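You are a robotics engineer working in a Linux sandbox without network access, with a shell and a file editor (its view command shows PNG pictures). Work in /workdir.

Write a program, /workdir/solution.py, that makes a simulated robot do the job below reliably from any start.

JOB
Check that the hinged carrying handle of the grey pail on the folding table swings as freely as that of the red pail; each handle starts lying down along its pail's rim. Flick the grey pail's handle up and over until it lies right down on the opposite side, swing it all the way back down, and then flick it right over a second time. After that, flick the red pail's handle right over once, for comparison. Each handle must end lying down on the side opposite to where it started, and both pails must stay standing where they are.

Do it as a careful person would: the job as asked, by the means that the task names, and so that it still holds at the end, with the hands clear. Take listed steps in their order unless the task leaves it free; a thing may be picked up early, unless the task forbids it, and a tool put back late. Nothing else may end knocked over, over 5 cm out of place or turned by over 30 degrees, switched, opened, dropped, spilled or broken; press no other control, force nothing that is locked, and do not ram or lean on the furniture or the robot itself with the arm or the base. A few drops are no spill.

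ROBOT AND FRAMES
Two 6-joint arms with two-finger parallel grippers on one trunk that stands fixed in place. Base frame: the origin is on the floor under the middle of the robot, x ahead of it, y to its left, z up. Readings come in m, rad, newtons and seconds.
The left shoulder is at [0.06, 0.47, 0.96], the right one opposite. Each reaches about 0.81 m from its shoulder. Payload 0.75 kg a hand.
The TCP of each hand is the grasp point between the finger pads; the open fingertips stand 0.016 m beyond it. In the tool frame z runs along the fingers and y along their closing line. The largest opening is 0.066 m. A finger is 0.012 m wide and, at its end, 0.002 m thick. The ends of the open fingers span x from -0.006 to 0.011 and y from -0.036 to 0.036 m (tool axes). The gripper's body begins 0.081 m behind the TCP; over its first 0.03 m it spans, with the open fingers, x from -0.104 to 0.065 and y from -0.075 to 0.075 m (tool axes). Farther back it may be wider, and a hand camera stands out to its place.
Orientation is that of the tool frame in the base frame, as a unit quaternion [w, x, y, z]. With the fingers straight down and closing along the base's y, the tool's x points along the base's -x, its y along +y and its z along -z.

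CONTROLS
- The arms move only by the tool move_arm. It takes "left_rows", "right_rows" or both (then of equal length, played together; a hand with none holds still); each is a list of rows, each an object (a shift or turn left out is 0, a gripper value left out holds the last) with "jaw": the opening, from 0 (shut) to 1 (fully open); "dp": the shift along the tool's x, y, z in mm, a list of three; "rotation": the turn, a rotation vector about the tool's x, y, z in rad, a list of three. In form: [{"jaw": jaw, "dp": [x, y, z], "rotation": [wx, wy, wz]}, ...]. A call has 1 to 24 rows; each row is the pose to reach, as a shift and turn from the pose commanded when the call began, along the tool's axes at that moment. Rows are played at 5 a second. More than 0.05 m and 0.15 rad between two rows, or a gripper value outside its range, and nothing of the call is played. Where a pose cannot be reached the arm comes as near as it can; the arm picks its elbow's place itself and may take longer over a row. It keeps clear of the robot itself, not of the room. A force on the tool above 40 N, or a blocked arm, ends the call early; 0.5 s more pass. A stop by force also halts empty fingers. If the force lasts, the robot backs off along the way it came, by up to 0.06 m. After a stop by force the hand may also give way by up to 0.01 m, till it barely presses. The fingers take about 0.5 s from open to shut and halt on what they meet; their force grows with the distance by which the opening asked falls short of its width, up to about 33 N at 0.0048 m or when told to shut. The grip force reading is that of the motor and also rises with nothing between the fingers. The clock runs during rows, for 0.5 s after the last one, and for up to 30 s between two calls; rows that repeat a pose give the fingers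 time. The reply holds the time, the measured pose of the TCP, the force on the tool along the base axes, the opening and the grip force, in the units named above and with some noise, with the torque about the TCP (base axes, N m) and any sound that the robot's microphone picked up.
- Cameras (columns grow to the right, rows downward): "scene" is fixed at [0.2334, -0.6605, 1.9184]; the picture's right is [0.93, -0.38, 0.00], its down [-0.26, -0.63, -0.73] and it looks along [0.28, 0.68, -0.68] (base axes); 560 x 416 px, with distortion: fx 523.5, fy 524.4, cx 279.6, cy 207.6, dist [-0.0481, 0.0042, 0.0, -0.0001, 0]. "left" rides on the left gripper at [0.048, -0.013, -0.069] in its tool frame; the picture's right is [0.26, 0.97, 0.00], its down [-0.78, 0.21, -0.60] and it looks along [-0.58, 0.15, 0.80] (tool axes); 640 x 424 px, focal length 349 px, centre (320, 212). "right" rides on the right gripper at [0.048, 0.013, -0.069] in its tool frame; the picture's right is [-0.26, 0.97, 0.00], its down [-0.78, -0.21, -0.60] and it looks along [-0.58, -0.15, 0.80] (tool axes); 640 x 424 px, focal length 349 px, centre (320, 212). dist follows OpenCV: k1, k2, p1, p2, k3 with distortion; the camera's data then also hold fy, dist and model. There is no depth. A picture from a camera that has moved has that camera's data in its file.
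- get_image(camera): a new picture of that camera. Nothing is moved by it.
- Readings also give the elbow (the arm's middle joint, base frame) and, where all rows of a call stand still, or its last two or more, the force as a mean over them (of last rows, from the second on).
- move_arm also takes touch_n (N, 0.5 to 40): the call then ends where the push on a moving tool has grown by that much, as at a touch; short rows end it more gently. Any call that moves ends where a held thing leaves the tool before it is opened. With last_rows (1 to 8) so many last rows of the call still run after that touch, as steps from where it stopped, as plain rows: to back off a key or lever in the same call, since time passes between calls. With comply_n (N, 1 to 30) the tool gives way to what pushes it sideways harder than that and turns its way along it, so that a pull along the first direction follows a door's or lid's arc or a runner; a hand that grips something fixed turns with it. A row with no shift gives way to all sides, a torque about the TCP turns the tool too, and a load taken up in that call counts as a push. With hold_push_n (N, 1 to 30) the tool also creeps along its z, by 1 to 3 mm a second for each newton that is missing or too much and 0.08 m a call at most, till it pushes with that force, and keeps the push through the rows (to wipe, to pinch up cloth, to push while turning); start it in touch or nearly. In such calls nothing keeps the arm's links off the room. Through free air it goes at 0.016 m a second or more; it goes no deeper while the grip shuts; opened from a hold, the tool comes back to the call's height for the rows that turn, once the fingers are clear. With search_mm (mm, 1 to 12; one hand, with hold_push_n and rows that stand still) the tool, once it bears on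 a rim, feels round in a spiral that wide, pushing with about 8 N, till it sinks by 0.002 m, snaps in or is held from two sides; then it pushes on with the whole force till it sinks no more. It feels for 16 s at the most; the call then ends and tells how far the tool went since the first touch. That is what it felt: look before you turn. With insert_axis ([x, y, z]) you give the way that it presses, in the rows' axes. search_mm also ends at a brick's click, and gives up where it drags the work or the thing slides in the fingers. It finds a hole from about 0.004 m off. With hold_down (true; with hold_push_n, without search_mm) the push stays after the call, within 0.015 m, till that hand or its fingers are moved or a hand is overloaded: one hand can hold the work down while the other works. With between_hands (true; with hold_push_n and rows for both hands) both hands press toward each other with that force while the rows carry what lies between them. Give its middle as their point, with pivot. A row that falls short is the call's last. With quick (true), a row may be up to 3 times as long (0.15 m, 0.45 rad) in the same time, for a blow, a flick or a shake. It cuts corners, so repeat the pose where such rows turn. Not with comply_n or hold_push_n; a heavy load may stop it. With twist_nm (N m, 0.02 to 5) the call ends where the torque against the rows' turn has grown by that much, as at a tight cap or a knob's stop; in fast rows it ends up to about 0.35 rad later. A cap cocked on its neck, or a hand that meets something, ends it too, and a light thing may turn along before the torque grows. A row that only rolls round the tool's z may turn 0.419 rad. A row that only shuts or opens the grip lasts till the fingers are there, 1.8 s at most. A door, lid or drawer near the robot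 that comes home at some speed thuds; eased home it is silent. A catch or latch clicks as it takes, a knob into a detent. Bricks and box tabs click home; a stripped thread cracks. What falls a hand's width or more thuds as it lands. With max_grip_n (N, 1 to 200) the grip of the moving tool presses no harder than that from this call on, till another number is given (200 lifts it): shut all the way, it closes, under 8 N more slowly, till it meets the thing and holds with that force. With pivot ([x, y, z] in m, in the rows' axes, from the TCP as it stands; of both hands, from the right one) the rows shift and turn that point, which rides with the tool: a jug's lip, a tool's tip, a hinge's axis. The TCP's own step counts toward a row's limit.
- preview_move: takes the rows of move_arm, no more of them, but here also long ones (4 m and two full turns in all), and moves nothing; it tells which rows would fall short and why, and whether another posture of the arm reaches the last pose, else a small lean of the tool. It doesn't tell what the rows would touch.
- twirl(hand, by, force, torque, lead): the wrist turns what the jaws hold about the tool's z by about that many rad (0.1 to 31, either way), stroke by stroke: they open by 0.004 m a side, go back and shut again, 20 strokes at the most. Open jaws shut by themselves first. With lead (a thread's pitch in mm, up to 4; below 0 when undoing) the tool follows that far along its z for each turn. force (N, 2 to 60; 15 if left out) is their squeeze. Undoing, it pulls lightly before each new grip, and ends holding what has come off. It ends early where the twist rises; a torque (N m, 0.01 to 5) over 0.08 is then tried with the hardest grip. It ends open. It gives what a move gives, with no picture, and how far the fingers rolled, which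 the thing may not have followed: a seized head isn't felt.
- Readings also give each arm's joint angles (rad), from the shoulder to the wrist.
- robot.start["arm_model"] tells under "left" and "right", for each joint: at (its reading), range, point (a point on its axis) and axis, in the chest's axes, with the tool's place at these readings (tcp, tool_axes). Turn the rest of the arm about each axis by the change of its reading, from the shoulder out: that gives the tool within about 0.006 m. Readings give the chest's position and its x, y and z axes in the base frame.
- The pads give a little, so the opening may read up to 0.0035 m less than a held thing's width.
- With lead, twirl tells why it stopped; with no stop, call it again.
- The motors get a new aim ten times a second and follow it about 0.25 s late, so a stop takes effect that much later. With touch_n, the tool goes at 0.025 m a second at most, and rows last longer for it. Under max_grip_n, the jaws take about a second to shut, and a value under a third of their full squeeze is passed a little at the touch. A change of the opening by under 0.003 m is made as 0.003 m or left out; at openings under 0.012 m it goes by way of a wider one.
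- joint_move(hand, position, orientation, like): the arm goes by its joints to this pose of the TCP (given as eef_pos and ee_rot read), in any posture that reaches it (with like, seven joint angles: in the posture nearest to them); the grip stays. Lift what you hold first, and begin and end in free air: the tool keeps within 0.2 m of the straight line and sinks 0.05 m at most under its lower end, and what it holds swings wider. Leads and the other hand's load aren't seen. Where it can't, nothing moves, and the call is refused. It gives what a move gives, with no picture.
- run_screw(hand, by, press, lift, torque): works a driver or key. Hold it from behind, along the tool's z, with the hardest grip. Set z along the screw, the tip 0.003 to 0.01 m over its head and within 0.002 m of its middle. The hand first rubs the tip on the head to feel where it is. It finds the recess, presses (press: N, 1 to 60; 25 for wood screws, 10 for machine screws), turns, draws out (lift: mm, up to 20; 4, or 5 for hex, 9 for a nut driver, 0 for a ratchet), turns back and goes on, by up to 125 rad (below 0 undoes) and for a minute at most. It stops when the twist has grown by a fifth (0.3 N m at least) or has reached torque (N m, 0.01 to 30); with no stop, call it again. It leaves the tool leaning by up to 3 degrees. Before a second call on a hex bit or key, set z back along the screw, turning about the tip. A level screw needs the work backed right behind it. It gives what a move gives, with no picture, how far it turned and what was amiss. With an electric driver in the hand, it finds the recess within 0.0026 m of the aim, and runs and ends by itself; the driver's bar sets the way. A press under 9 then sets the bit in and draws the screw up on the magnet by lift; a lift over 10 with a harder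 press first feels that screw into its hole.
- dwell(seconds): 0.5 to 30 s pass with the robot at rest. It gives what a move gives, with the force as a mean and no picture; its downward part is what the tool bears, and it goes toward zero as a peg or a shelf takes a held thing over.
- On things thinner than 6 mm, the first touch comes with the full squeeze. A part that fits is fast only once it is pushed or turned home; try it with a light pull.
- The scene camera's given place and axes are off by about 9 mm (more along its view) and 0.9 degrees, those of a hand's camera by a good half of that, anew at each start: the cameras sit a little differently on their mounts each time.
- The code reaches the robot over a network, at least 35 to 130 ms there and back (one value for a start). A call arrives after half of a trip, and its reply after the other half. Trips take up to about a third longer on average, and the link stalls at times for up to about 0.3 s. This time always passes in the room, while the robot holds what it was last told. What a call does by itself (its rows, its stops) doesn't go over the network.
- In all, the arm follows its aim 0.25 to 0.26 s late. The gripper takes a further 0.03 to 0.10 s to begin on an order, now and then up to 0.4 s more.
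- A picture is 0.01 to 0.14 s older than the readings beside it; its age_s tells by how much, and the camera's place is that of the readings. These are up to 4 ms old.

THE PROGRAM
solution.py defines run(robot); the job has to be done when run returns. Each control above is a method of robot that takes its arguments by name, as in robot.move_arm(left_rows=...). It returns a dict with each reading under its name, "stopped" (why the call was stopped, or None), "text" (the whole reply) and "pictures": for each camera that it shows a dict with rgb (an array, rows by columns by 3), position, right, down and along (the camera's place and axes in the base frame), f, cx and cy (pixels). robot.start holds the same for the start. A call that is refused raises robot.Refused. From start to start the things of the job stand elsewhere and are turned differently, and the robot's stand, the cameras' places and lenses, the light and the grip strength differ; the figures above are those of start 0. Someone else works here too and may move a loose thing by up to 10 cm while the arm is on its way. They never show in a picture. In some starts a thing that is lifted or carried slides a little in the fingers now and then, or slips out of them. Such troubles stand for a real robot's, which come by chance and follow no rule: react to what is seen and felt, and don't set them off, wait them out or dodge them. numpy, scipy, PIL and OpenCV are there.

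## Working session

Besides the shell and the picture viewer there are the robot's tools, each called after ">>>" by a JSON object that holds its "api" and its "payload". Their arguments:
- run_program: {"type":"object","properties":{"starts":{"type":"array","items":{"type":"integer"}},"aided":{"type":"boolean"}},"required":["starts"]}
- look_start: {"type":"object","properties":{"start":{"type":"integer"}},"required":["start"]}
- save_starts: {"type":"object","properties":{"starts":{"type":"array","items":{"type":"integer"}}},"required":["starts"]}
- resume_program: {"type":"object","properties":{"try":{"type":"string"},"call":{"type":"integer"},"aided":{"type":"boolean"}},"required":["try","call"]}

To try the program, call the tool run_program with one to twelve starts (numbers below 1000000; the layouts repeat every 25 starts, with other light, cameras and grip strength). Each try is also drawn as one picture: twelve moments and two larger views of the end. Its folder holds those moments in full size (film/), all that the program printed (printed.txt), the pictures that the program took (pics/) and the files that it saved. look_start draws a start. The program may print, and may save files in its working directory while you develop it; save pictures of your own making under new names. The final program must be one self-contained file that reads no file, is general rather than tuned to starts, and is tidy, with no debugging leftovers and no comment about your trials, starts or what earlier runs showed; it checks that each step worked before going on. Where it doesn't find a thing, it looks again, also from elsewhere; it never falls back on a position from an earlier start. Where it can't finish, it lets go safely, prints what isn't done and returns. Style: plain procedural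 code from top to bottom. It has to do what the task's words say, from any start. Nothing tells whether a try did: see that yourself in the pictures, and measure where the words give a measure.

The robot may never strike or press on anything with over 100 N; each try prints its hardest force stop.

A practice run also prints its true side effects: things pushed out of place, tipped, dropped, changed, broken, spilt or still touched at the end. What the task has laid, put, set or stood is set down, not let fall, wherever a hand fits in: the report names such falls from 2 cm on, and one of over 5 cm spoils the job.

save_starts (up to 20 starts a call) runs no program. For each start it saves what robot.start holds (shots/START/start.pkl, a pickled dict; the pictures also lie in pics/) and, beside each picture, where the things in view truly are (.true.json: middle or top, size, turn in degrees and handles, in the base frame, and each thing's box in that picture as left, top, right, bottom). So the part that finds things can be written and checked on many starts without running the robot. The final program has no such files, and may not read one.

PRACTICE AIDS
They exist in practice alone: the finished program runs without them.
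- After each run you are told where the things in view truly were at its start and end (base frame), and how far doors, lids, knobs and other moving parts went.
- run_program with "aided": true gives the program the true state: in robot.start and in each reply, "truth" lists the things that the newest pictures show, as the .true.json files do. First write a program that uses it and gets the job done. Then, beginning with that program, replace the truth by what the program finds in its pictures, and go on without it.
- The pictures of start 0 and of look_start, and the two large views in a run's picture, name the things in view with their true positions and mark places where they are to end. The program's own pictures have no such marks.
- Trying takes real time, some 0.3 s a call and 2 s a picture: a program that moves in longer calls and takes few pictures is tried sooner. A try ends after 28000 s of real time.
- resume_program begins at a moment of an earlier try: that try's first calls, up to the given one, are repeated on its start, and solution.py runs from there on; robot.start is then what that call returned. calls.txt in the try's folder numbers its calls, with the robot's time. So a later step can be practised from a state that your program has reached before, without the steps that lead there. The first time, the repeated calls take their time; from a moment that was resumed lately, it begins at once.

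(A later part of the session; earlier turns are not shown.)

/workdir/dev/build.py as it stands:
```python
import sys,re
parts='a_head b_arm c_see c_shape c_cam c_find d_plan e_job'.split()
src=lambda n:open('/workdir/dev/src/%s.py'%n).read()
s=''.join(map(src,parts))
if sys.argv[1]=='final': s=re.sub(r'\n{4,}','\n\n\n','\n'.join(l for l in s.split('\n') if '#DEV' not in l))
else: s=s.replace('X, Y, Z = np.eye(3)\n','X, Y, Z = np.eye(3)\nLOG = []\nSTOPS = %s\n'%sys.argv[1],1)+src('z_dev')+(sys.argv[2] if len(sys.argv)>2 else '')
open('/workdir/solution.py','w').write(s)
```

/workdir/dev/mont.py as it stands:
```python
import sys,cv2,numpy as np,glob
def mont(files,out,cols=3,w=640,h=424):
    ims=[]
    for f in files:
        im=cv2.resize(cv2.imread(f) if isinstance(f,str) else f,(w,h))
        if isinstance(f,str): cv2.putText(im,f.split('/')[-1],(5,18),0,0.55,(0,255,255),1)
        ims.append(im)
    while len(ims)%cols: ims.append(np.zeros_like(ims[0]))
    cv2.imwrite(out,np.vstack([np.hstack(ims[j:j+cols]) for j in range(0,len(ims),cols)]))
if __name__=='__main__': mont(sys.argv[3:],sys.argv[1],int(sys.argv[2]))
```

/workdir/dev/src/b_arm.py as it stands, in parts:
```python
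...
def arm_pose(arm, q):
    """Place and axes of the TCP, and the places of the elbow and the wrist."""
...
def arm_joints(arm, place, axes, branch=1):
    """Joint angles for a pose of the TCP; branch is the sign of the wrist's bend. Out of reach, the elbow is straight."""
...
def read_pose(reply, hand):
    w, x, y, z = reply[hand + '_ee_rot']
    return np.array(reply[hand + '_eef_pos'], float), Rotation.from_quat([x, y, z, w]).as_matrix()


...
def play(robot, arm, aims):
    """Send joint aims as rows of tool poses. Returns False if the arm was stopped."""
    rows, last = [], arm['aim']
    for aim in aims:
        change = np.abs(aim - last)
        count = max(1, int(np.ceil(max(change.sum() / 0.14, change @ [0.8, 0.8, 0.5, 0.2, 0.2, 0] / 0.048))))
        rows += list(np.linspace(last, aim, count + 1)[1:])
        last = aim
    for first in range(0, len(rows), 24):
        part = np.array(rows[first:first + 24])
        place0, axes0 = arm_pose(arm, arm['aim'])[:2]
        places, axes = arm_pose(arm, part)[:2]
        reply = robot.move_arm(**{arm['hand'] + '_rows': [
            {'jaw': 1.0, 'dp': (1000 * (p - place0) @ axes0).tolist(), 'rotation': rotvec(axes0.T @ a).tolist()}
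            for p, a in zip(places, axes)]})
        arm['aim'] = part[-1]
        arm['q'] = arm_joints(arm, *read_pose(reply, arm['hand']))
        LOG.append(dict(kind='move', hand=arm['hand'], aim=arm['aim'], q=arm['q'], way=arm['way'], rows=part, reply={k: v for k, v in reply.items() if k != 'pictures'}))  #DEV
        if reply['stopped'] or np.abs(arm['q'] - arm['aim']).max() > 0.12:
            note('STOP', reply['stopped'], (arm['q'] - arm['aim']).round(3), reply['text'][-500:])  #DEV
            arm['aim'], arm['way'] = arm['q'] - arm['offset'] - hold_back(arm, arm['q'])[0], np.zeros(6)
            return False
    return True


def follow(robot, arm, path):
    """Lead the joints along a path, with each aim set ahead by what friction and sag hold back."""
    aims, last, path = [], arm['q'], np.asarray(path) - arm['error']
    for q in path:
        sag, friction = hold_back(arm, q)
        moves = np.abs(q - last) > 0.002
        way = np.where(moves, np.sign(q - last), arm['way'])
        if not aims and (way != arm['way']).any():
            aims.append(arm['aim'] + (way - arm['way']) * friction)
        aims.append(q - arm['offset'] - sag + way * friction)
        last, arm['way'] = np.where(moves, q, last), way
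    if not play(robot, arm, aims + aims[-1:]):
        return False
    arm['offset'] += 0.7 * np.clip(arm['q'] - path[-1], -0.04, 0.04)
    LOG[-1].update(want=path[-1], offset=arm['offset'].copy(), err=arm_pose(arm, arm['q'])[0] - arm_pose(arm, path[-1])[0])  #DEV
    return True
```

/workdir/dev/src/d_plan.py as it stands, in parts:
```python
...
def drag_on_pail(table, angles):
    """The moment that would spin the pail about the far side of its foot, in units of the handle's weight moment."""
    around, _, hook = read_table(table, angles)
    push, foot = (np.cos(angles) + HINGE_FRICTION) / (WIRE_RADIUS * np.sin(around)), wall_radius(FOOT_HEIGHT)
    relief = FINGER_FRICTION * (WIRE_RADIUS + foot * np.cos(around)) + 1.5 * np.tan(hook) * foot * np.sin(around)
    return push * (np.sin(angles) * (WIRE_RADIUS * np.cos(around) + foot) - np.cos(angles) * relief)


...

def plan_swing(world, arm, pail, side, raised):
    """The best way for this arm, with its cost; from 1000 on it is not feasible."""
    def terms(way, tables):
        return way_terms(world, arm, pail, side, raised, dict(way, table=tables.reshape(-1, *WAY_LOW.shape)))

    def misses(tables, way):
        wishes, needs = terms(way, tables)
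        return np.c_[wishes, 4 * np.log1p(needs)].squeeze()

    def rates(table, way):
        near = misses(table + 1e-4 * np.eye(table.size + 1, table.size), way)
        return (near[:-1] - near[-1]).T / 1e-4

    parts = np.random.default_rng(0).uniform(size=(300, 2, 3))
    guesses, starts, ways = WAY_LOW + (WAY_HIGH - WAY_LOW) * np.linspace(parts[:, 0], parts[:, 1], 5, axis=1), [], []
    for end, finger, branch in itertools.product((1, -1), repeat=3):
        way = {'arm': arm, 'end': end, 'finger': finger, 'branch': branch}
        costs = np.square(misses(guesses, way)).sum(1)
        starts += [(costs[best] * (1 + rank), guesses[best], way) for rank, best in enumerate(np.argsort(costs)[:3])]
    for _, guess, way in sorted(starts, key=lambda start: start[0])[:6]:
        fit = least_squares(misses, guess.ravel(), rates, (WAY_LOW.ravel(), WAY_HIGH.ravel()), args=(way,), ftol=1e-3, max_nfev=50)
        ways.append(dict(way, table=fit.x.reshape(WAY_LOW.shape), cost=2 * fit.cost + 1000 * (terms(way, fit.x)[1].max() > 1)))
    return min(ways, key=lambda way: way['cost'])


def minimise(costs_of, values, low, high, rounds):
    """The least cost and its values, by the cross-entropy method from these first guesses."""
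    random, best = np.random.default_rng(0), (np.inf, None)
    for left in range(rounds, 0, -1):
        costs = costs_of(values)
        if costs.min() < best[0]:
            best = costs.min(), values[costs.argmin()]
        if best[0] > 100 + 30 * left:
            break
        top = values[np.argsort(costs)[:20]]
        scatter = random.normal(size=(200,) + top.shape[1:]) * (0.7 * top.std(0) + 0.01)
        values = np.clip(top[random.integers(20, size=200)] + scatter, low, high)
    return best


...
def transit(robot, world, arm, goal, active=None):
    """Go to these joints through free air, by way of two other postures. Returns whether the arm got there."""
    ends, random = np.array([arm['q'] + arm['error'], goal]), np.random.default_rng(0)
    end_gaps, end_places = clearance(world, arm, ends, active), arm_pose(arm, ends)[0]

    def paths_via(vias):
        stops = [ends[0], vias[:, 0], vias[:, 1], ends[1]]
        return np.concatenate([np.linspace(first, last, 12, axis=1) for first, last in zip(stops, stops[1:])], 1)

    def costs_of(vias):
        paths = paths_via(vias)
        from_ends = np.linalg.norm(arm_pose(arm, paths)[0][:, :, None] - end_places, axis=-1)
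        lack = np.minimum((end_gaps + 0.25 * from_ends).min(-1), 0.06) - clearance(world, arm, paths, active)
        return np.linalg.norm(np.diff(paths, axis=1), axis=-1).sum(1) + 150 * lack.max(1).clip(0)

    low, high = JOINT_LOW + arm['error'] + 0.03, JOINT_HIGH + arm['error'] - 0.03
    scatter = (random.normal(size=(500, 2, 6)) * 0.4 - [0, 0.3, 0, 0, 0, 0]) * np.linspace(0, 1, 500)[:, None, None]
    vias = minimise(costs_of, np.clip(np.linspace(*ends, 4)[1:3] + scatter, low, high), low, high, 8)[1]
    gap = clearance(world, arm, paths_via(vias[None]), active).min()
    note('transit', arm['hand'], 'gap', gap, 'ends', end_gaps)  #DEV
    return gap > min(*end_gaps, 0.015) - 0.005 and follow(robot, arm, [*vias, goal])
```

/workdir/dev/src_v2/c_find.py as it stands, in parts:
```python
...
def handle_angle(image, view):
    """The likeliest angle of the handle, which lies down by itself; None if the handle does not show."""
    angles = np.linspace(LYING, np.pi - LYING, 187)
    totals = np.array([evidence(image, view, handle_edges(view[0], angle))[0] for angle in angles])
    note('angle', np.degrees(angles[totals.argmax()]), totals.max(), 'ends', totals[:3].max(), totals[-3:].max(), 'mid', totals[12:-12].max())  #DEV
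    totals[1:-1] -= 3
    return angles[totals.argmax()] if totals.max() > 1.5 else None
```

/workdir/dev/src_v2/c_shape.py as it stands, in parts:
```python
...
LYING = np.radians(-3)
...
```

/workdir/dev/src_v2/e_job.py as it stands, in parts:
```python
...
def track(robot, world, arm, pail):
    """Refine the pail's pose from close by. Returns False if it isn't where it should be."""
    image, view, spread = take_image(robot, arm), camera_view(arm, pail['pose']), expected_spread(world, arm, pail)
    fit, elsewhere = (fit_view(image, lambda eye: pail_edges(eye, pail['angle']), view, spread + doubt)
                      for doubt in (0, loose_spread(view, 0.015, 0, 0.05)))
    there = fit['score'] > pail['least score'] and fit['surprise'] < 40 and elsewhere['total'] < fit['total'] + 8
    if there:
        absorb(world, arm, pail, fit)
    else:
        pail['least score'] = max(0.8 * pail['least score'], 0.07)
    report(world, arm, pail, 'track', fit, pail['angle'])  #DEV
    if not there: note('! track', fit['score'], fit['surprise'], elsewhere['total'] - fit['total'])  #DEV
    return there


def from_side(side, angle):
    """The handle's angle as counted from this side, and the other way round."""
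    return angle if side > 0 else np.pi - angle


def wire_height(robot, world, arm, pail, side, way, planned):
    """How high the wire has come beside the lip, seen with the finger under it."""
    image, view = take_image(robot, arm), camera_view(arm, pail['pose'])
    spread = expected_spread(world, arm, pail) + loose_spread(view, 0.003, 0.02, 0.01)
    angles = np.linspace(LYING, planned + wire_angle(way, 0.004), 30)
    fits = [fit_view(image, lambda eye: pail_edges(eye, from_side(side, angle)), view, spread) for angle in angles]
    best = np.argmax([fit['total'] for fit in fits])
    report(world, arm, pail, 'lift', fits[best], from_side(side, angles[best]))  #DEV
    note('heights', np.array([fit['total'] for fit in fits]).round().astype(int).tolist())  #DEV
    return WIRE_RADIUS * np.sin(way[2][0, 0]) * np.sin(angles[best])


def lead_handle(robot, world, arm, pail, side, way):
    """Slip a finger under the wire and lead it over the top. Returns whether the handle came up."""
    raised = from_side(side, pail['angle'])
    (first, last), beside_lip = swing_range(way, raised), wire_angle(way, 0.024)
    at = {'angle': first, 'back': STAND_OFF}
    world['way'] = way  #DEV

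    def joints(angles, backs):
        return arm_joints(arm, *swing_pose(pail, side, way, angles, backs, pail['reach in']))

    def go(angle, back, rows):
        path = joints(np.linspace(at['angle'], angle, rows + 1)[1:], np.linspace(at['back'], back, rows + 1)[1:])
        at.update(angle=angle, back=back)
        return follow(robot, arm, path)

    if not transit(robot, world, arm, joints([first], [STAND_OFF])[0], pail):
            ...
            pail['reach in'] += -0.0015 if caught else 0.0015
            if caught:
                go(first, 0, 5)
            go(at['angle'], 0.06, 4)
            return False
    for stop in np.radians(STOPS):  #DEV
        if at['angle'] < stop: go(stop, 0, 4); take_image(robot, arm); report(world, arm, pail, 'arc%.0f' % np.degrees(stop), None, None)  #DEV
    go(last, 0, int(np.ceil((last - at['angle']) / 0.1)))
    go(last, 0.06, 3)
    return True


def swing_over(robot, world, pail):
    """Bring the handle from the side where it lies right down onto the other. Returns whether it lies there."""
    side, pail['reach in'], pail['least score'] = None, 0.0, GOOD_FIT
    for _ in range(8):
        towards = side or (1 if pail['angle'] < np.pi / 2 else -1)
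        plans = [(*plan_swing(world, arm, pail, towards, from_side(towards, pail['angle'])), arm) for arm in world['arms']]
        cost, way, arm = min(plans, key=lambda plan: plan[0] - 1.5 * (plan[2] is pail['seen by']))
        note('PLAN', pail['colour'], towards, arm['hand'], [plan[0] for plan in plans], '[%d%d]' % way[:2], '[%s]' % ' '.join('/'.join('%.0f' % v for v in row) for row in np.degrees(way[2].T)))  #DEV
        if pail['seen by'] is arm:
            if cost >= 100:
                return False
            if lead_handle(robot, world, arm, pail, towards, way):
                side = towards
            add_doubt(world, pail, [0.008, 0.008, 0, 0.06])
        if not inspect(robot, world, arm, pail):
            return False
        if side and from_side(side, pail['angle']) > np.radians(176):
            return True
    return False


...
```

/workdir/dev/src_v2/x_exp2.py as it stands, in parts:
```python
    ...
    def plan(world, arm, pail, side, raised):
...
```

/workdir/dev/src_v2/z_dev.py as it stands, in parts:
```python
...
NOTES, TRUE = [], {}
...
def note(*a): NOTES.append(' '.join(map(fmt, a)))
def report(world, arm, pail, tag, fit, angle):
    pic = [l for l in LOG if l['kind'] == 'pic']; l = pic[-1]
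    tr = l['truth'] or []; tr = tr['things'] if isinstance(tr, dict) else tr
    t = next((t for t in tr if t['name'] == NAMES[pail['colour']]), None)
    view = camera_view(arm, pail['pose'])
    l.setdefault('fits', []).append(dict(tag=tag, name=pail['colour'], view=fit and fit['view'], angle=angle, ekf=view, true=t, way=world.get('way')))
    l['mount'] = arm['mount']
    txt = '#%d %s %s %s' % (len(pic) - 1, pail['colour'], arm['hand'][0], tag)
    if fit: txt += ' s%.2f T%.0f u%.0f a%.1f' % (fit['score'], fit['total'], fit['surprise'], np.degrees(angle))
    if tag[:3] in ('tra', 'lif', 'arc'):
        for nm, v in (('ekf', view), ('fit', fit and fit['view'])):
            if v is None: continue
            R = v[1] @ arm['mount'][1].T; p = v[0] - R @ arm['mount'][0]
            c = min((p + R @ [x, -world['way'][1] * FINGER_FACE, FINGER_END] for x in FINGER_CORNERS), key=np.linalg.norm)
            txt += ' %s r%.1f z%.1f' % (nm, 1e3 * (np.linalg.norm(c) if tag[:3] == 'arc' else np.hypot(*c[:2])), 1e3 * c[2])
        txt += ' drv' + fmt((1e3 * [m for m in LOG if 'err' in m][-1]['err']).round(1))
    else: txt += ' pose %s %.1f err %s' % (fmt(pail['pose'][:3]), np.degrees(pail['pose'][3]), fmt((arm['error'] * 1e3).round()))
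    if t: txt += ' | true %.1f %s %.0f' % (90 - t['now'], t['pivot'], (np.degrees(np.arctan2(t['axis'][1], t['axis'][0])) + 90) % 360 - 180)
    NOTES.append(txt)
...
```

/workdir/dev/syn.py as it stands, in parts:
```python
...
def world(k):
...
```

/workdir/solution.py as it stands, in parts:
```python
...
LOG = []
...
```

```bash
cd /workdir/dev; python - <<'E'
def sub(p,*pairs):
    s=open(p).read()
    for a,b in zip(pairs[::2],pairs[1::2]):
        assert s.count(a)==1,(p,a,s.count(a)); s=s.replace(a,b)
    open(p,'w').write(s)
sub('src/b_arm.py',
'''        arm['aim'] = part[-1]
        arm['q'] = arm_joints(arm, *read_pose(reply, arm['hand']))
''','''        branch = 1 if reply[arm['hand'] + '_joint angles'][5] >= 0 else -1
        arm['q'] = arm_joints(arm, *read_pose(reply, arm['hand']), branch)
        arm['aim'] = arm_joints(arm, places[-1], axes[-1], branch)
''',
'''np.abs(arm['q'] - arm['aim']).max() > 0.12:''','''np.abs(arm['q'] - arm['aim'])[:3].max() > 0.12:''',
'''def follow(robot, arm, path):
    """Lead the joints along a path, with each aim set ahead by what friction and sag hold back."""
    aims, last, path = [], arm['q'], np.asarray(path) - arm['error']
    for q in path:
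''','''def nearest_on(arm, path):
    return np.abs(path - arm['error'] - arm['q']).sum(1).argmin()


def follow(robot, arm, path, tries=3):
    """Lead the joints along a path, with each aim set ahead by what friction and sag hold back."""
    aims, last = [], arm['q']
    for q in path - arm['error']:
''',
'''    if not play(robot, arm, aims + aims[-1:]):
        return False
    arm['offset'] += 0.7 * np.clip(arm['q'] - path[-1], -0.04, 0.04)
    LOG[-1].update(want=path[-1], offset=arm['offset'].copy(), err=arm_pose(arm, arm['q'])[0] - arm_pose(arm, path[-1])[0])  #DEV
    return True
''','''    if not play(robot, arm, aims + aims[-1:]):
        # With the elbow nearly straight, the joints' friction alone can read as enough force for a stop.
        return tries > 1 and arm['q'][2] < 0.7 and follow(robot, arm, path[nearest_on(arm, path):], tries - 1)
    miss = arm['q'] + arm['error'] - path[-1]
    LOG[-1].update(want=path[-1] - arm['error'], offset=arm['offset'].copy(), err=arm_pose(arm, arm['q'])[0] - arm_pose(arm, path[-1] - arm['error'])[0])  #DEV
    if np.abs(miss).max() > 0.15:
        note('! miss', miss)  #DEV
        return False
    arm['offset'] += 0.7 * np.clip(miss, -0.04, 0.04)
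    return True
''')
sub('src/d_plan.py','follow(robot, arm, [*vias, goal])','follow(robot, arm, np.r_[vias, [goal]])',
"cost=2 * fit.cost + 1000 * (terms(way, fit.x)[1].max() > 1)))","cost=2 * fit.cost + 1 - way['branch'] + 1000 * (terms(way, fit.x)[1].max() > 1)))")
sub('src/c_find.py','''    totals[1:-1] -= 3
''','''    totals[1:-1] -= 3 + 3 * np.abs(np.cos(angles[1:-1]))
''')
sub('src/e_job.py',
'''    there = fit['score'] > pail['least score'] and fit['surprise'] < 40 and elsewhere['total'] < fit['total'] + 8
''','''    moved = elsewhere['total'] > fit['total'] + 8 and np.linalg.norm(elsewhere['view'][0] - fit['view'][0]) > 0.006
    there = fit['score'] > pail['least score'] and fit['surprise'] < 40 and not moved
''',
'''elsewhere['total'] - fit['total'])  #DEV''','''elsewhere['total'] - fit['total'], np.linalg.norm(elsewhere['view'][0] - fit['view'][0]))  #DEV''',
"np.sin(way[2][0, 0])","np.sin(way['table'][0, 0])",
"def lead_handle(robot, world, arm, pail, side, way):","def lead_handle(robot, world, pail, side, way):",
"    raised = from_side(side, pail['angle'])\n","    arm, raised = way['arm'], from_side(side, pail['angle'])\n",
"pail['reach in']))\n","pail['reach in']), way['branch'])\n",
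'''        path = joints(np.linspace(at['angle'], angle, rows + 1)[1:], np.linspace(at['back'], back, rows + 1)[1:])
        at.update(angle=angle, back=back)
        return follow(robot, arm, path)
''','''        angles, backs = np.linspace([at['angle'], at['back']], [angle, back], rows + 1)[1:].T
        arrived = follow(robot, arm, joints(angles, backs))
        here = -1 if arrived else nearest_on(arm, joints(angles, backs))
        at.update(angle=angles[here], back=backs[here])
        return arrived
''',
"    go(last, 0.06, 3)\n","    go(at['angle'], 0.06, 3)\n",
'''        plans = [(*plan_swing(world, arm, pail, towards, from_side(towards, pail['angle'])), arm) for arm in world['arms']]
        cost, way, arm = min(plans, key=lambda plan: plan[0] - 1.5 * (plan[2] is pail['seen by']))
        note('PLAN', pail['colour'], towards, arm['hand'], [plan[0] for plan in plans], '[%d%d]' % way[:2], '[%s]' % ' '.join('/'.join('%.0f' % v for v in row) for row in np.degrees(way[2].T)))  #DEV
        if pail['seen by'] is arm:
            if cost >= 100:
                return False
            if lead_handle(robot, world, arm, pail, towards, way):
''','''        ways = [plan_swing(world, arm, pail, towards, from_side(towards, pail['angle'])) for arm in world['arms']]
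        way = min(ways, key=lambda way: way['cost'] - 1.5 * (way['arm'] is pail['seen by']))
        arm = way['arm']
        note('PLAN', pail['colour'], towards, arm['hand'], [w['cost'] for w in ways], '[%d%d%d]' % (way['end'], way['finger'], way['branch']), '[%s d%.0f]' % (' '.join('/'.join('%.0f' % v for v in row) for row in np.degrees(way['table'].T)), 100 * drag_on_pail(way['table'], np.linspace(0, 2, 40)).max()))  #DEV
        if pail['seen by'] is arm:
            if way['cost'] >= 1000:
                return False
            if lead_handle(robot, world, pail, towards, way):
''')
sub('src/z_dev.py',"world['way'][1]","world['way']['finger']","way=world.get('way'))","way={k: v for k, v in world.get('way', {}).items() if k != 'arm'})")
E
python build.py "[45,70,95]"; python -c "import ast;ast.parse(open('/workdir/solution.py').read())"
```

```text
(no output)
```

>>> {"api": "run_program", "payload": {"starts": [13,3,6], "aided": true}}

```text
start 13: the program ran to its end; ended at 314 s after 119 calls; force stops 0; side effects: none; picture: runs/022_start13/film.png
truly, at the start (base frame, m): well pail handle middle [0.655, 0.226, 1.094], turned to 93.0 degrees (shut 93.0, open -93.0); flush pail handle middle [0.665, -0.084, 1.094], turned to 93.0 degrees (shut 93.0, open -93.0); well pail middle [0.54, 0.212, 1.0], turned 97.0 degrees
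truly, at the end (base frame, m): well pail handle middle [0.425, 0.204, 1.094], turned to -93.0 degrees (shut 93.0, open -93.0); flush pail handle middle [0.466, -0.212, 1.094], turned to -93.0 degrees (shut 93.0, open -93.0); well pail middle [0.54, 0.216, 1.0], turned 96.0 degrees; flush pail middle [0.561, -0.147, 1.0], turned 124.0 degrees
truly, parts that move: well pail handle turns from 93 (shut) to -93 (open) degrees: 93 at the start, -93 to 93 on the way, -93 at the end; flush pail handle turns from 93 (shut) to -93 (open) degrees: 93 at the start, -93 to 93 on the way, -93 at the end; moth block drawer slides from 0 (shut) to 270 (open) mm: 0 at the start, 0 to 0 on the way, 0 at the end
Done: flick the grey pail's handle over
Done: swing the grey pail's handle back
Done: flick the grey pail's handle over a second time
Done: flick the red pail's handle over

start 3: the program ran to its end; ended at 341 s after 134 calls; force stops 0; side effects: none; picture: runs/022_start3/film.png
truly, at the start (base frame, m): well pail handle middle [0.672, 0.149, 1.094], turned to 93.0 degrees (shut 93.0, open -93.0); flush pail handle middle [0.685, -0.14, 1.094], turned to 93.0 degrees (shut 93.0, open -93.0); flush pail middle [0.576, -0.178, 1.0], turned 109.0 degrees
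truly, at the end (base frame, m): well pail handle middle [0.446, 0.144, 1.094], turned to -93.0 degrees (shut 93.0, open -93.0); flush pail handle middle [0.45, -0.205, 1.094], turned to -93.0 degrees (shut 93.0, open -93.0); flush pail middle [0.563, -0.182, 1.0], turned 102.0 degrees; well pail middle [0.561, 0.15, 1.0], turned 93.0 degrees
truly, parts that move: well pail handle turns from 93 (shut) to -93 (open) degrees: 93 at the start, -93 to 93 on the way, -93 at the end; flush pail handle turns from 93 (shut) to -93 (open) degrees: 93 at the start, -93 to 93 on the way, -93 at the end
Done: flick the grey pail's handle over
Done: swing the grey pail's handle back
Done: flick the grey pail's handle over a second time
Done: flick the red pail's handle over

start 6: the program ran to its end; ended at 279 s after 109 calls; force stops 0; side effects: none; picture: runs/022_start6/film.png
truly, at the start (base frame, m): well pail handle middle [0.686, 0.119, 1.094], turned to 93.0 degrees (shut 93.0, open -93.0); flush pail handle middle [0.647, -0.198, 1.094], turned to 93.0 degrees (shut 93.0, open -93.0); flush pail middle [0.532, -0.187, 1.0], turned 85.0 degrees
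truly, at the end (base frame, m): well pail handle middle [0.469, 0.195, 1.094], turned to -93.0 degrees (shut 93.0, open -93.0); flush pail handle middle [0.417, -0.176, 1.094], turned to -93.0 degrees (shut 93.0, open -93.0); flush pail middle [0.532, -0.188, 1.0], turned 84.0 degrees
truly, parts that move: well pail handle turns from 93 (shut) to -93 (open) degrees: 93 at the start, -93 to 93 on the way, -93 at the end; flush pail handle turns from 93 (shut) to -93 (open) degrees: 93 at the start, -93 to 93 on the way, -93 at the end; soap bar drawer slides from 0 (shut) to 270 (open) mm: 0 at the start, 0 to 0 on the way, 0 at the end
Done: flick the grey pail's handle over
Done: swing the grey pail's handle back
Done: flick the grey pail's handle over a second time
Done: flick the red pail's handle over
```

```bash
cd /workdir/dev; python sm.py 022; grep -h -A12 '^PLAN red' ../runs/022_start13/notes.txt | grep -v '^round\|^turn\|^heights' | cut -c1-200 | tail -14
```

```text
== 022_start13 4 done
  #2 grey 1 l 1-11 49/50/55/55/55 44/42/44/51/53 17/18/19/17/19 d53 | s0.21 r121.8 s0.21/r121.5 h20.1 [45:44 0mm +0] [70:69 1mm +0] [95:95 1mm +0] ->a183 true 183 d1mm +0
  #11 grey -1 l 1-11 54/54/56/56/54 51/53/53/53/51 21/18/19/19/20 d52 | s0.15 r122.1 s0.20/r120.5 h20.0 [45:44 1mm -1] [70:69 2mm -1] [95:94 2mm -1] ->a-3 true -3 d2mm -1
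  #20 grey 1 l 1-11 49/50/55/55/55 44/42/43/51/53 17/18/19/17/19 d53 | s0.23 r121.8 s0.21/r120.7 h19.0 [45:44 1mm +0] [70:70 1mm +0] [95:96 1mm +0] ->a183 true 183 d1mm +0
  #37 red 1 l 11-1 27/43/50/50/45 30/33/40/47/55 3/0/10/13/15 d68 | s0.21 r121.1 s0.20/r117.8 h19.6 [45:41 4mm +2] [70:65 6mm +3] [95:90 6mm +3] ->a183 true 183 d6mm +3
  total {'grey': '4mm -1', 'red': '6mm +3'} pics 45
== 022_start3 4 done
  #2 grey 1 l 1-11 46/48/55/55/54 40/36/35/47/52 17/18/18/15/17 d55 | s0.23 r122.5 s0.26/r120.3 h13.4 ->a-3 true -3 d4mm +1
  #8 grey 1 l 1-11 46/48/55/55/54 40/36/35/47/52 17/18/18/15/17 d55 | s0.24 r122.8 s0.22/r123.4 h16.8 [45:46 2mm +0] [70:70 2mm +0] [95:96 2mm +0] ->a183 true 183 d2mm +0
  #17 grey -1 l 1-11 54/54/55/55/51 50/52/53/52/48 20/18/20/20/23 d52 | s0.18 r123.0 s0.21/r121.2 h22.3 [45:44 2mm -1] [70:69 2mm -1] [95:94 2mm -1] ->a-3 true -3 d2mm -1
  #26 grey 1 l 1-11 46/48/55/55/54 40/36/34/47/52 18/18/18/15/17 d55 | s0.23 r123.1 s0.23/r119.9 h19.0 [45:44 2mm +0] [70:71 1mm -1] [95:96 1mm -1] ->a183 true 183 d1mm -1
  #42 red 1 r -111 36/39/46/49/56 18/16/24/37/52 4/6/-20/-16/-0 d87 | s0.17 r120.3 s0.22/r124.1 h20.4 [45:39 1mm -1] [70:60 9mm -6] [95:79 15mm -9] ->a183 true 183 d14mm -7
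  total {'grey': '10mm -1', 'red': '14mm -7'} pics 50
== 022_start6 4 done
  #2 grey 1 l 1-11 38/39/46/46/44 19/15/18/30/50 20/16/-3/-12/-2 d79 | s0.27 r121.3 s0.26/r121.0 h18.2 [45:44 2mm +0] [70:68 5mm +4] [95:90 5mm +4] ->a183 true 183 d3mm +2
  #11 grey -1 l 1-11 49/49/49/49/34 53/54/51/39/42 20/21/34/35/40 d57 | s0.18 r122.4 s0.21/r121.0 h21.2 [45:43 2mm -2] [70:67 3mm -2] [95:92 3mm -2] ->a-3 true -3 d4mm -2
  #20 grey 1 l 1-11 38/40/45/45/42 18/16/18/30/53 18/11/-5/-13/-4 d82 | s0.28 r123.2 s0.25/r121.3 h17.1 [45:46 1mm +0] [70:66 4mm +2] [95:91 4mm +3] ->a183 true 183 d2mm +0
  #35 red 1 r -111 49/50/55/55/55 44/42/43/51/53 17/18/19/17/19 d53 | s0.29 r122.1 s0.28/r119.9 h20.1 [45:44 1mm -1] [70:70 1mm -1] [95:96 1mm -1] ->a183 true 183 d1mm -1
  total {'grey': '8mm +0', 'red': '1mm -1'} pics 43
angle -3.0 3.3 ends 3.3 -5.2 mid -1.976
--
PLAN red 1 left (20.8 158.0) [11-1] [27/43/50/50/45 30/33/40/47/55 3/0/10/13/15 d68]
transit left gap 0.019 ends [0.077 0.019]
#37 red l track s0.21 T30 u1 a-3.0 ekf r188.5 z-11.0 fit r188.4 z-11.0 drv[-0.4  4.4 -2.5] | true -3.0 [0.566, -0.144, 1.1] 31
#38 red l track s0.23 T42 u1 a-3.0 ekf r147.6 z-12.6 fit r147.5 z-12.5 drv[ 0.2  1.6 -0.7] | true -3.0 [0.566, -0.144, 1.1] 31
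#39 red l track s0.23 T44 u1 a-3.0 ekf r128.6 z-13.3 fit r128.5 z-13.3 drv[0.4 0.2 0.3] | true -3.0 [0.566, -0.144, 1.1] 31
#40 red l track s0.27 T56 u1 a-3.0 ekf r121.1 z-8.1 fit r120.9 z-8.1 drv[-0.2 -1.1 -0.4] | true -3.0 [0.566, -0.144, 1.1] 31
#41 red l lift s0.20 T40 u2 a20.1 ekf r120.4 z18.8 fit r117.8 z17.0 drv[ 1.1 -0.4 -2.4] | true 20.9 [0.567, -0.145, 1.101] 31
height 19.6
#42 red l arc45 ekf r119.1 z53.4 drv[0.8 1.4 0.8] | true 40.9 [0.563, -0.147, 1.1] 33
#43 red l arc70 ekf r113.9 z81.5 drv[-0.6 -0.2  0.2] | true 65.2 [0.561, -0.147, 1.1] 34
#44 red l arc95 ekf r114.1 z87.1 drv[-1.7 -0.2  0.2] | true 90.1 [0.561, -0.147, 1.1] 34
transit left gap 0.023 ends [0.023 0.061]
```

```bash
cd /workdir/dev; grep -h '^#\|^height' ../runs/022_start3/notes.txt | cut -c1-190 | head -19; grep -h -A1 ' lift ' ../runs/022_*/notes.txt | grep lift | cut -c1-150; sed -n 1,30p v2.py
```

```text
#0 grey l found s0.24 T20 u1 a-3.0 pose [0.547 0.131 1.1  ] 0.0 err [-0. -0. -1. 33. -3. 36.] | true -3.0 [0.557, 0.141, 1.1] 4
#0 red l found s0.20 T7 u1 a-3.0 pose [ 0.553 -0.192  1.101] 36.0 err [-0. -0. -1. 34. -4. 38.] | true -3.0 [0.576, -0.178, 1.1] 19
#1 grey l inspect s0.25 T52 u0 a-3.0 pose [0.571 0.159 1.101] 5.6 err [ -1.  -0.  -2.  86. -24. -10.] | true -3.0 [0.557, 0.141, 1.1] 4
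#2 grey l track s0.23 T18 u1 a-3.0 ekf r189.4 z-31.1 fit r189.4 z-31.1 drv[-0.   1.3  2.3] | true -3.0 [0.557, 0.141, 1.1] 4
#3 grey l track s0.26 T27 u0 a-3.0 ekf r149.8 z-24.2 fit r149.8 z-24.3 drv[-0.3  1.5 -0.5] | true -3.0 [0.557, 0.141, 1.1] 4
#4 grey l track s0.26 T30 u1 a-3.0 ekf r129.9 z-16.5 fit r130.1 z-16.8 drv[ 0.7 -0.3  1.7] | true -3.0 [0.557, 0.141, 1.1] 4
#5 grey l track s0.25 T28 u0 a-3.0 ekf r122.5 z-7.5 fit r122.4 z-7.5 drv[ 0.6 -0.3  1.2] | true -3.0 [0.557, 0.141, 1.1] 4
#6 grey l lift s0.26 T30 u0 a8.5 ekf r121.0 z11.3 fit r120.3 z10.8 drv[  2.2  -1.1 -10. ] | true 8.3 [0.557, 0.141, 1.1] 4
heights (14 14 14 15 11 12 15 12 12 11 16 13 8 6 10 30 30 17 4 7 17 16 8 4 12 8 2 4 9 10)
height 13.4
#7 grey l inspect s0.28 T67 u0 a-3.0 pose [0.573 0.163 1.101] 5.9 err [ -1.   0.  -1.  87. -24.  -8.] | true -3.0 [0.559, 0.145, 1.1] 5
#8 grey l track s0.24 T20 u1 a-3.0 ekf r189.4 z-30.9 fit r189.3 z-30.8 drv[-0.6  0.   2.8] | true -3.0 [0.559, 0.145, 1.1] 5
#9 grey l track s0.25 T27 u1 a-3.0 ekf r149.5 z-21.7 fit r149.5 z-21.9 drv[-1.2 -0.5  2.9] | true -3.0 [0.559, 0.145, 1.1] 5
#10 grey l track s0.25 T28 u1 a-3.0 ekf r130.9 z-20.1 fit r131.1 z-20.2 drv[-0.2  0.4 -1.4] | true -3.0 [0.559, 0.145, 1.1] 5
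#11 grey l track s0.25 T28 u0 a-3.0 ekf r122.8 z-9.5 fit r122.9 z-9.6 drv[-0.1 -1.6 -0. ] | true -3.0 [0.559, 0.145, 1.1] 5
#12 grey l lift s0.22 T25 u1 a10.7 ekf r124.0 z14.6 fit r123.4 z14.4 drv[ 1.8  0.8 -6.5] | true 10.7 [0.559, 0.146, 1.1] 5
heights (10 10 8 7 9 8 6 7 8 10 9 9 4 6 9 10 6 6 18 25 21 14 8 2 11 13 11 -3 0 1)
height 16.8
#13 grey l arc45 ekf r125.7 z64.4 drv[0.4 1.  1.5] | true 45.7 [0.56, 0.147, 1.1] 5
#6 grey l lift s0.21 T25 u1 a12.1 ekf r121.9 z18.1 fit r121.5 z17.4 drv[ 1.   0.5 -3.2] | true 12.0 [0.54, 0.212, 1.1] 7
#15 grey l lift s0.20 T44 u1 a168.8 ekf r120.9 z18.9 fit r120.5 z18.5 drv[ 0.8  1.2 -2.4] | true 168.2 [0.539, 0.214, 1.1] 7
#24 grey l lift s0.21 T23 u1 a11.5 ekf r121.7 z17.3 fit r120.7 z16.5 drv[ 1.8 -0.5 -4. ] | true 11.6 [0.54, 0.216, 1.1] 6
#41 red l lift s0.20 T40 u2 a20.1 ekf r120.4 z18.8 fit r117.8 z17.0 drv[ 1.1 -0.4 -2.4] | true 20.9 [0.567, -0.145, 1.101] 31
#6 grey l lift s0.26 T30 u0 a8.5 ekf r121.0 z11.3 fit r120.3 z10.8 drv[  2.2  -1.1 -10. ] | true 8.3 [0.557, 0.141, 1.1] 4
#12 grey l lift s0.22 T25 u1 a10.7 ekf r124.0 z14.6 fit r123.4 z14.4 drv[ 1.8  0.8 -6.5] | true 10.7 [0.559, 0.146, 1.1] 5
#21 grey l lift s0.21 T50 u1 a167.4 ekf r120.9 z20.0 fit r121.2 z20.4 drv[-0.4 -1.3 -1.3] | true 167.5 [0.559, 0.148, 1.1] 5
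#30 grey l lift s0.23 T25 u1 a12.2 ekf r121.0 z17.0 fit r119.9 z16.5 drv[ 0.8 -0.3 -4.3] | true 12.3 [0.56, 0.15, 1.1] 4
#46 red r lift s0.22 T22 u1 a16.0 ekf r124.0 z17.6 fit r124.1 z18.6 drv[ 1.1 -2.9 -2.9] | true 15.3 [0.576, -0.179, 1.1] 19
#6 grey l lift s0.26 T37 u0 a13.5 ekf r122.7 z17.1 fit r121.0 z16.7 drv[ 2.3 -0.5 -4.1] | true 14.2 [0.577, 0.155, 1.1] -18
#15 grey l lift s0.21 T48 u0 a167.1 ekf r121.6 z20.2 fit r121.0 z19.5 drv[-0.5  0.3 -1.2] | true 166.4 [0.576, 0.157, 1.1] -16
#24 grey l lift s0.25 T34 u0 a12.7 ekf r122.2 z15.4 fit r121.3 z15.1 drv[ 2.6 -1.1 -5.9] | true 12.8 [0.579, 0.16, 1.1] -18
#39 red r lift s0.28 T39 u2 a12.2 ekf r120.4 z18.5 fit r119.9 z17.7 drv[ 0.2  0.6 -2.8] | true 12.4 [0.532, -0.187, 1.1] -5
from lib import *
run=sys.argv[1]
L=pickle.load(open('/workdir/runs/%s/log.pkl'%run,'rb'))
P=[l for l in L if l['kind']=='pic']
rb=Rb(); rb.start=L[0]['start']
world=new_world(rb)
ims=[]
for i in map(int,sys.argv[2:]):
    l=P[i];arm=world['arms'][l['hand']=='right'];im=prepare(l['P'],arm['free'])
    f=l.get('fits',[None])[-1]
    if f and f['view'] is not None: o=draw(im,f['view'],pail_edges(f['view'][0],f['angle']))
    else: o=(255*(im['rgb'][:,:,::-1]/255.)**0.8).astype(np.uint8)
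    cv2.putText(o,'#%d'%i,(5,20),0,0.6,(0,255,255),2); ims.append(o)
mont(ims,'/tmp/v.png',2)
```

```bash
cd /workdir/dev; cat > t16.py <<'E'
from syn import *
import lib
src=open('src/d_plan.py').read()
src=src[src.index('def plan_swing'):src.index('def minimise')]
for n,nm in [(3,'r+'),(6,'g+'),(13,'r+'),(32,'r+'),(56,'g+'),(54,'r+'),(96,'r+'),(15,'g+')][int(sys.argv[1])::2]:
    w=world(n);p=w['pails'][nm[0]=='r'];side=1
    for tag,subs in (('base',[]),('more',[('ftol=1e-3, max_nfev=50','ftol=1e-5, max_nfev=150')]),('starts',[('[:6]','[:14]')]),('both',[('[:6]','[:14]'),('ftol=1e-3, max_nfev=50','ftol=1e-4, max_nfev=100')])):
        r=[];t0=time.time()
        for seed in range(4):
            s=src.replace('default_rng(0)','default_rng(%d)'%seed)
            for a,b in subs: s=s.replace(a,b)
            exec(s,lib.__dict__); r.append(min(lib.plan_swing(w,a,p,side,LYING)['cost'] for a in w['arms']))
        print(n,nm,tag,np.round(r,1),'%.1fs'%((time.time()-t0)/4),flush=True)
E
export OMP_NUM_THREADS=1 OPENBLAS_NUM_THREADS=1; python t16.py 0 > /tmp/s0.txt & python t16.py 1 > /tmp/s1.txt; wait; cat /tmp/s0.txt /tmp/s1.txt; grep PLAN ../runs/022_start3/notes.txt | tail -2;  grep 'red r inspect' ../runs/022_start3/notes.txt
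```

```text
3 r+ base [33.  31.8 35.2 32.1] 2.5s
3 r+ more [30.9 30.9 30.9 30.9] 4.0s
3 r+ starts [33.  31.8 35.2 32.1] 3.0s
3 r+ both [31.9 31.1 31.3 30.9] 4.2s
13 r+ base [22.6 33.  25.5 29.2] 2.2s
13 r+ more [22.5 32.8 25.2 26.1] 4.5s
13 r+ starts [22.6 25.4 25.5 26.3] 3.5s
13 r+ both [22.6 25.3 25.2 26. ] 4.9s
56 g+ base [ 92.8  89.7 100.1  91.3] 1.8s
56 g+ more [92.7 89.7 98.2 91.3] 4.0s
56 g+ starts [ 92.8  89.7 100.1  91.3] 2.9s
56 g+ both [ 92.8  89.7 100.1  91.3] 4.0s
96 r+ base [38.5 44.1 42.  43.7] 1.9s
96 r+ more [37.9 39.7 38.3 43.7] 3.1s
96 r+ starts [38.5 44.1 42.  42.1] 3.3s
96 r+ both [38.3 44.1 41.5 42.1] 4.9s
6 g+ base [28.9 25.8 26.5 25.1] 2.6s
6 g+ more [24.8 24.8 24.8 24.8] 3.8s
6 g+ starts [28.9 25.8 26.5 25.1] 2.7s
6 g+ both [24.9 24.8 24.8 24.8] 3.9s
32 r+ base [47.  55.1 51.6 45.3] 1.9s
32 r+ more [45.6 45.5 45.7 45.3] 3.8s
32 r+ starts [45.6 45.3 46.6 45.3] 2.8s
32 r+ both [45.6 45.1 45.7 45.1] 4.2s
54 r+ base [62.9 58.8 58.2 58.7] 2.0s
54 r+ more [62.2 56.3 57.8 58.7] 4.9s
54 r+ starts [62.9 55.4 57.8 58.7] 3.2s
54 r+ both [62.8 55.3 57.2 58.7] 5.2s
15 g+ base [87.2 87.3 89.7 86. ] 2.0s
15 g+ more [85.8 84.3 88.  83.7] 2.7s
15 g+ starts [87.2 87.3 88.4 82.6] 3.2s
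15 g+ both [84.6 84.4 88.2 82.6] 4.3s
PLAN red 1 right (1824.9 70.6) [-111] [32/36/41/41/35 18/17/22/49/79 15/1/-22/-22/-6 d99]
PLAN red 1 right (1847.1 43.8) [-111] [36/39/46/49/56 18/16/24/37/52 4/6/-20/-16/-0 d87]
#36 red r inspect s0.23 T43 u0 a-3.0 pose [ 0.583 -0.173  1.102] 19.2 err [ -7.   0.  -1.  35. -34. -62.] | true -3.0 [0.576, -0.178, 1.1] 19
#41 red r inspect s0.21 T33 u0 a-3.0 pose [ 0.584 -0.171  1.102] 19.1 err [ -6.  -0.  -3.  33. -40. -60.] | true -3.0 [0.576, -0.178, 1.1] 19
#50 red r inspect s0.25 T54 u0 a183.0 pose [ 0.572 -0.174  1.102] 11.6 err [ -3.   1.  -3.  33. -41. -61.] | true 183.0 [0.563, -0.182, 1.1] 12
```

```bash
cd /workdir/dev; cat > ed.py <<'E'
def sub(p,*pairs):
    p='/workdir/dev/src/'+p+'.py'; s=open(p).read()
    for a,b in zip(pairs[::2],pairs[1::2]):
        assert s.count(a)==1,(p,a,s.count(a)); s=s.replace(a,b)
    open(p,'w').write(s)
E
python - <<'E'
from ed import sub
sub('d_plan','[:6]:','[:10]:','ftol=1e-3, max_nfev=50','ftol=1e-5, max_nfev=120')
sub('e_job',"moved = go(beside_lip, 0, 6)","moved = go(0.6 * beside_lip, 0, 4) and go(beside_lip, 0, 3)",
"        way = min(ways,","        ways = [w for w in ways if w['arm']['hand'] in HANDS]  #DEV\n        way = min(ways,",
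"    try:\n        if find_pails","    steps = steps[FIRST:]  #DEV\n    try:\n        if find_pails")
sub('z_dev',"NOTES, TRUE = [], {}","NOTES, TRUE, FIRST, HANDS = [], {}, 0, 'left right'")
E
python build.py "[45,70,95]" "FIRST, HANDS = 3, 'right'"
```

```text
(no output)
```

>>> {"api": "run_program", "payload": {"starts": [13,38], "aided": true}}

```text
start 13: the program ran to its end; ended at 100 s after 26 calls; force stops 0; side effects: none; picture: runs/023_start13/film.png
truly, at the start (base frame, m): well pail handle middle [0.655, 0.226, 1.094], turned to 93.0 degrees (shut 93.0, open -93.0); flush pail handle middle [0.665, -0.084, 1.094], turned to 93.0 degrees (shut 93.0, open -93.0); well pail middle [0.54, 0.212, 1.0], turned 97.0 degrees
truly, at the end (base frame, m): well pail handle middle [0.655, 0.226, 1.094], turned to 93.0 degrees (shut 93.0, open -93.0); flush pail handle middle [0.665, -0.084, 1.094], turned to 93.0 degrees (shut 93.0, open -93.0); well pail middle [0.54, 0.212, 1.0], turned 97.0 degrees
truly, parts that move: well pail handle turns from 93 (shut) to -93 (open) degrees: 93 at the start, 93 to 93 on the way, 93 at the end; flush pail handle turns from 93 (shut) to -93 (open) degrees: 93 at the start, 93 to 93 on the way, 93 at the end
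Not done: flick the red pail's handle over

start 38: the program ran to its end; ended at 194 s after 78 calls; force stops 8, the hardest at 40 N; side effects: none; picture: runs/023_start38/film.png
truly, at the start (base frame, m): well pail handle middle [0.655, 0.226, 1.094], turned to 93.0 degrees (shut 93.0, open -93.0); flush pail handle middle [0.665, -0.084, 1.094], turned to 93.0 degrees (shut 93.0, open -93.0); well pail middle [0.54, 0.212, 1.0], turned 97.0 degrees
truly, at the end (base frame, m): well pail handle middle [0.655, 0.226, 1.094], turned to 93.0 degrees (shut 93.0, open -93.0); flush pail handle middle [0.433, -0.177, 1.094], turned to -93.0 degrees (shut 93.0, open -93.0); well pail middle [0.54, 0.212, 1.0], turned 97.0 degrees; flush pail middle [0.544, -0.145, 1.0], turned 106.0 degrees
truly, parts that move: well pail handle turns from 93 (shut) to -93 (open) degrees: 93 at the start, 93 to 93 on the way, 93 at the end; flush pail handle turns from 93 (shut) to -93 (open) degrees: 93 at the start, -93 to 93 on the way, -93 at the end
Done: flick the red pail's handle over
```

```bash
cd /workdir/dev; python sm.py 023
```

```text
== 023_start13 0 done
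  total {'grey': '0mm +0', 'red': '0mm +0'} pics 0
== 023_start38 1 done
    STOP stopped in row 10 (right hand): the force on the tool passed its limit at 40 N (the readings are from after the stop); the commanded pose is now the measured one [-0.003  0.074 -0.041 -0.015 -0.015  0.037] 659
    STOP stopped in row 3 (right hand): the force on the tool passed its limit at 40 N (the readings are from after the stop); the commanded pose is now the measured one [-0.001  0.071 -0.024 -0.018 -0.013  0.024] 0.0659
    STOP stopped in row 4 (right hand): the force on the tool passed its limit at 40 N (the readings are from after the stop); the commanded pose is now the measured one [-0.006  0.091 -0.057  0.002 -0.15   0.711] : 0.0659
    STOP stopped in row 11 (right hand): the force on the tool passed its limit at 40 N (the readings are from after the stop); the commanded pose is now the measured one [-0.003  0.111 -0.094 -0.01  -0.055  0.235] .0659
    STOP stopped in row 3 (right hand): the force on the tool passed its limit at 40 N (the readings are from after the stop); the commanded pose is now the measured one [-0.     0.092 -0.048 -0.01  -0.047  0.212] .0659
    STOP stopped in row 5 (right hand): the force on the tool passed its limit at 40 N (the readings are from after the stop); the commanded pose is now the measured one [ 0.029  0.292 -0.249  0.257 -0.041  0.652] .0659
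    STOP None [ 0.009  0.144 -0.247  0.012  0.086  0.098] ef_pos: [0.5554, -0.3076, 1.1935]
  #8 red 1 r -111 27/31/33/40/35 18/17/24/44/107 25/-3/-25/-36/-4 d123 | s0.22 r122.4 s0.27/r120.9 h21.6 [45:34 5mm -3] [70:31 20mm -11] [95:-3 23mm -14] ->a-3 true -3 d23mm -14
    STOP stopped in row 4 (right hand): the force on the tool passed its limit at 40 N (the readings are from after the stop); the commanded pose is now the measured one [-0.01   0.048 -0.007 -0.056 -0.028  0.085] h: 0.0659
    STOP stopped in row 6 (right hand): the force on the tool passed its limit at 40 N (the readings are from after the stop); the commanded pose is now the measured one [-0.017  0.145 -0.08  -0.103 -0.097  0.301] 0.0659
    STOP None [-0.009  0.12  -0.039 -0.009 -0.02   0.025] eef_pos: [0.5784, -0.2252, 1.1999]
  #17 red 1 r -111 43/45/52/52/50 22/17/20/32/45 20/18/6/-2/4 d63 | s0.23 r121.9 s0.26/r120.8 h19.1 [45:36 3mm -1] [70:73 3mm -1] [95:94 3mm -1] ->a183 true 183 d3mm -1
  total {'grey': '0mm +0', 'red': '22mm -15'} pics 25
```

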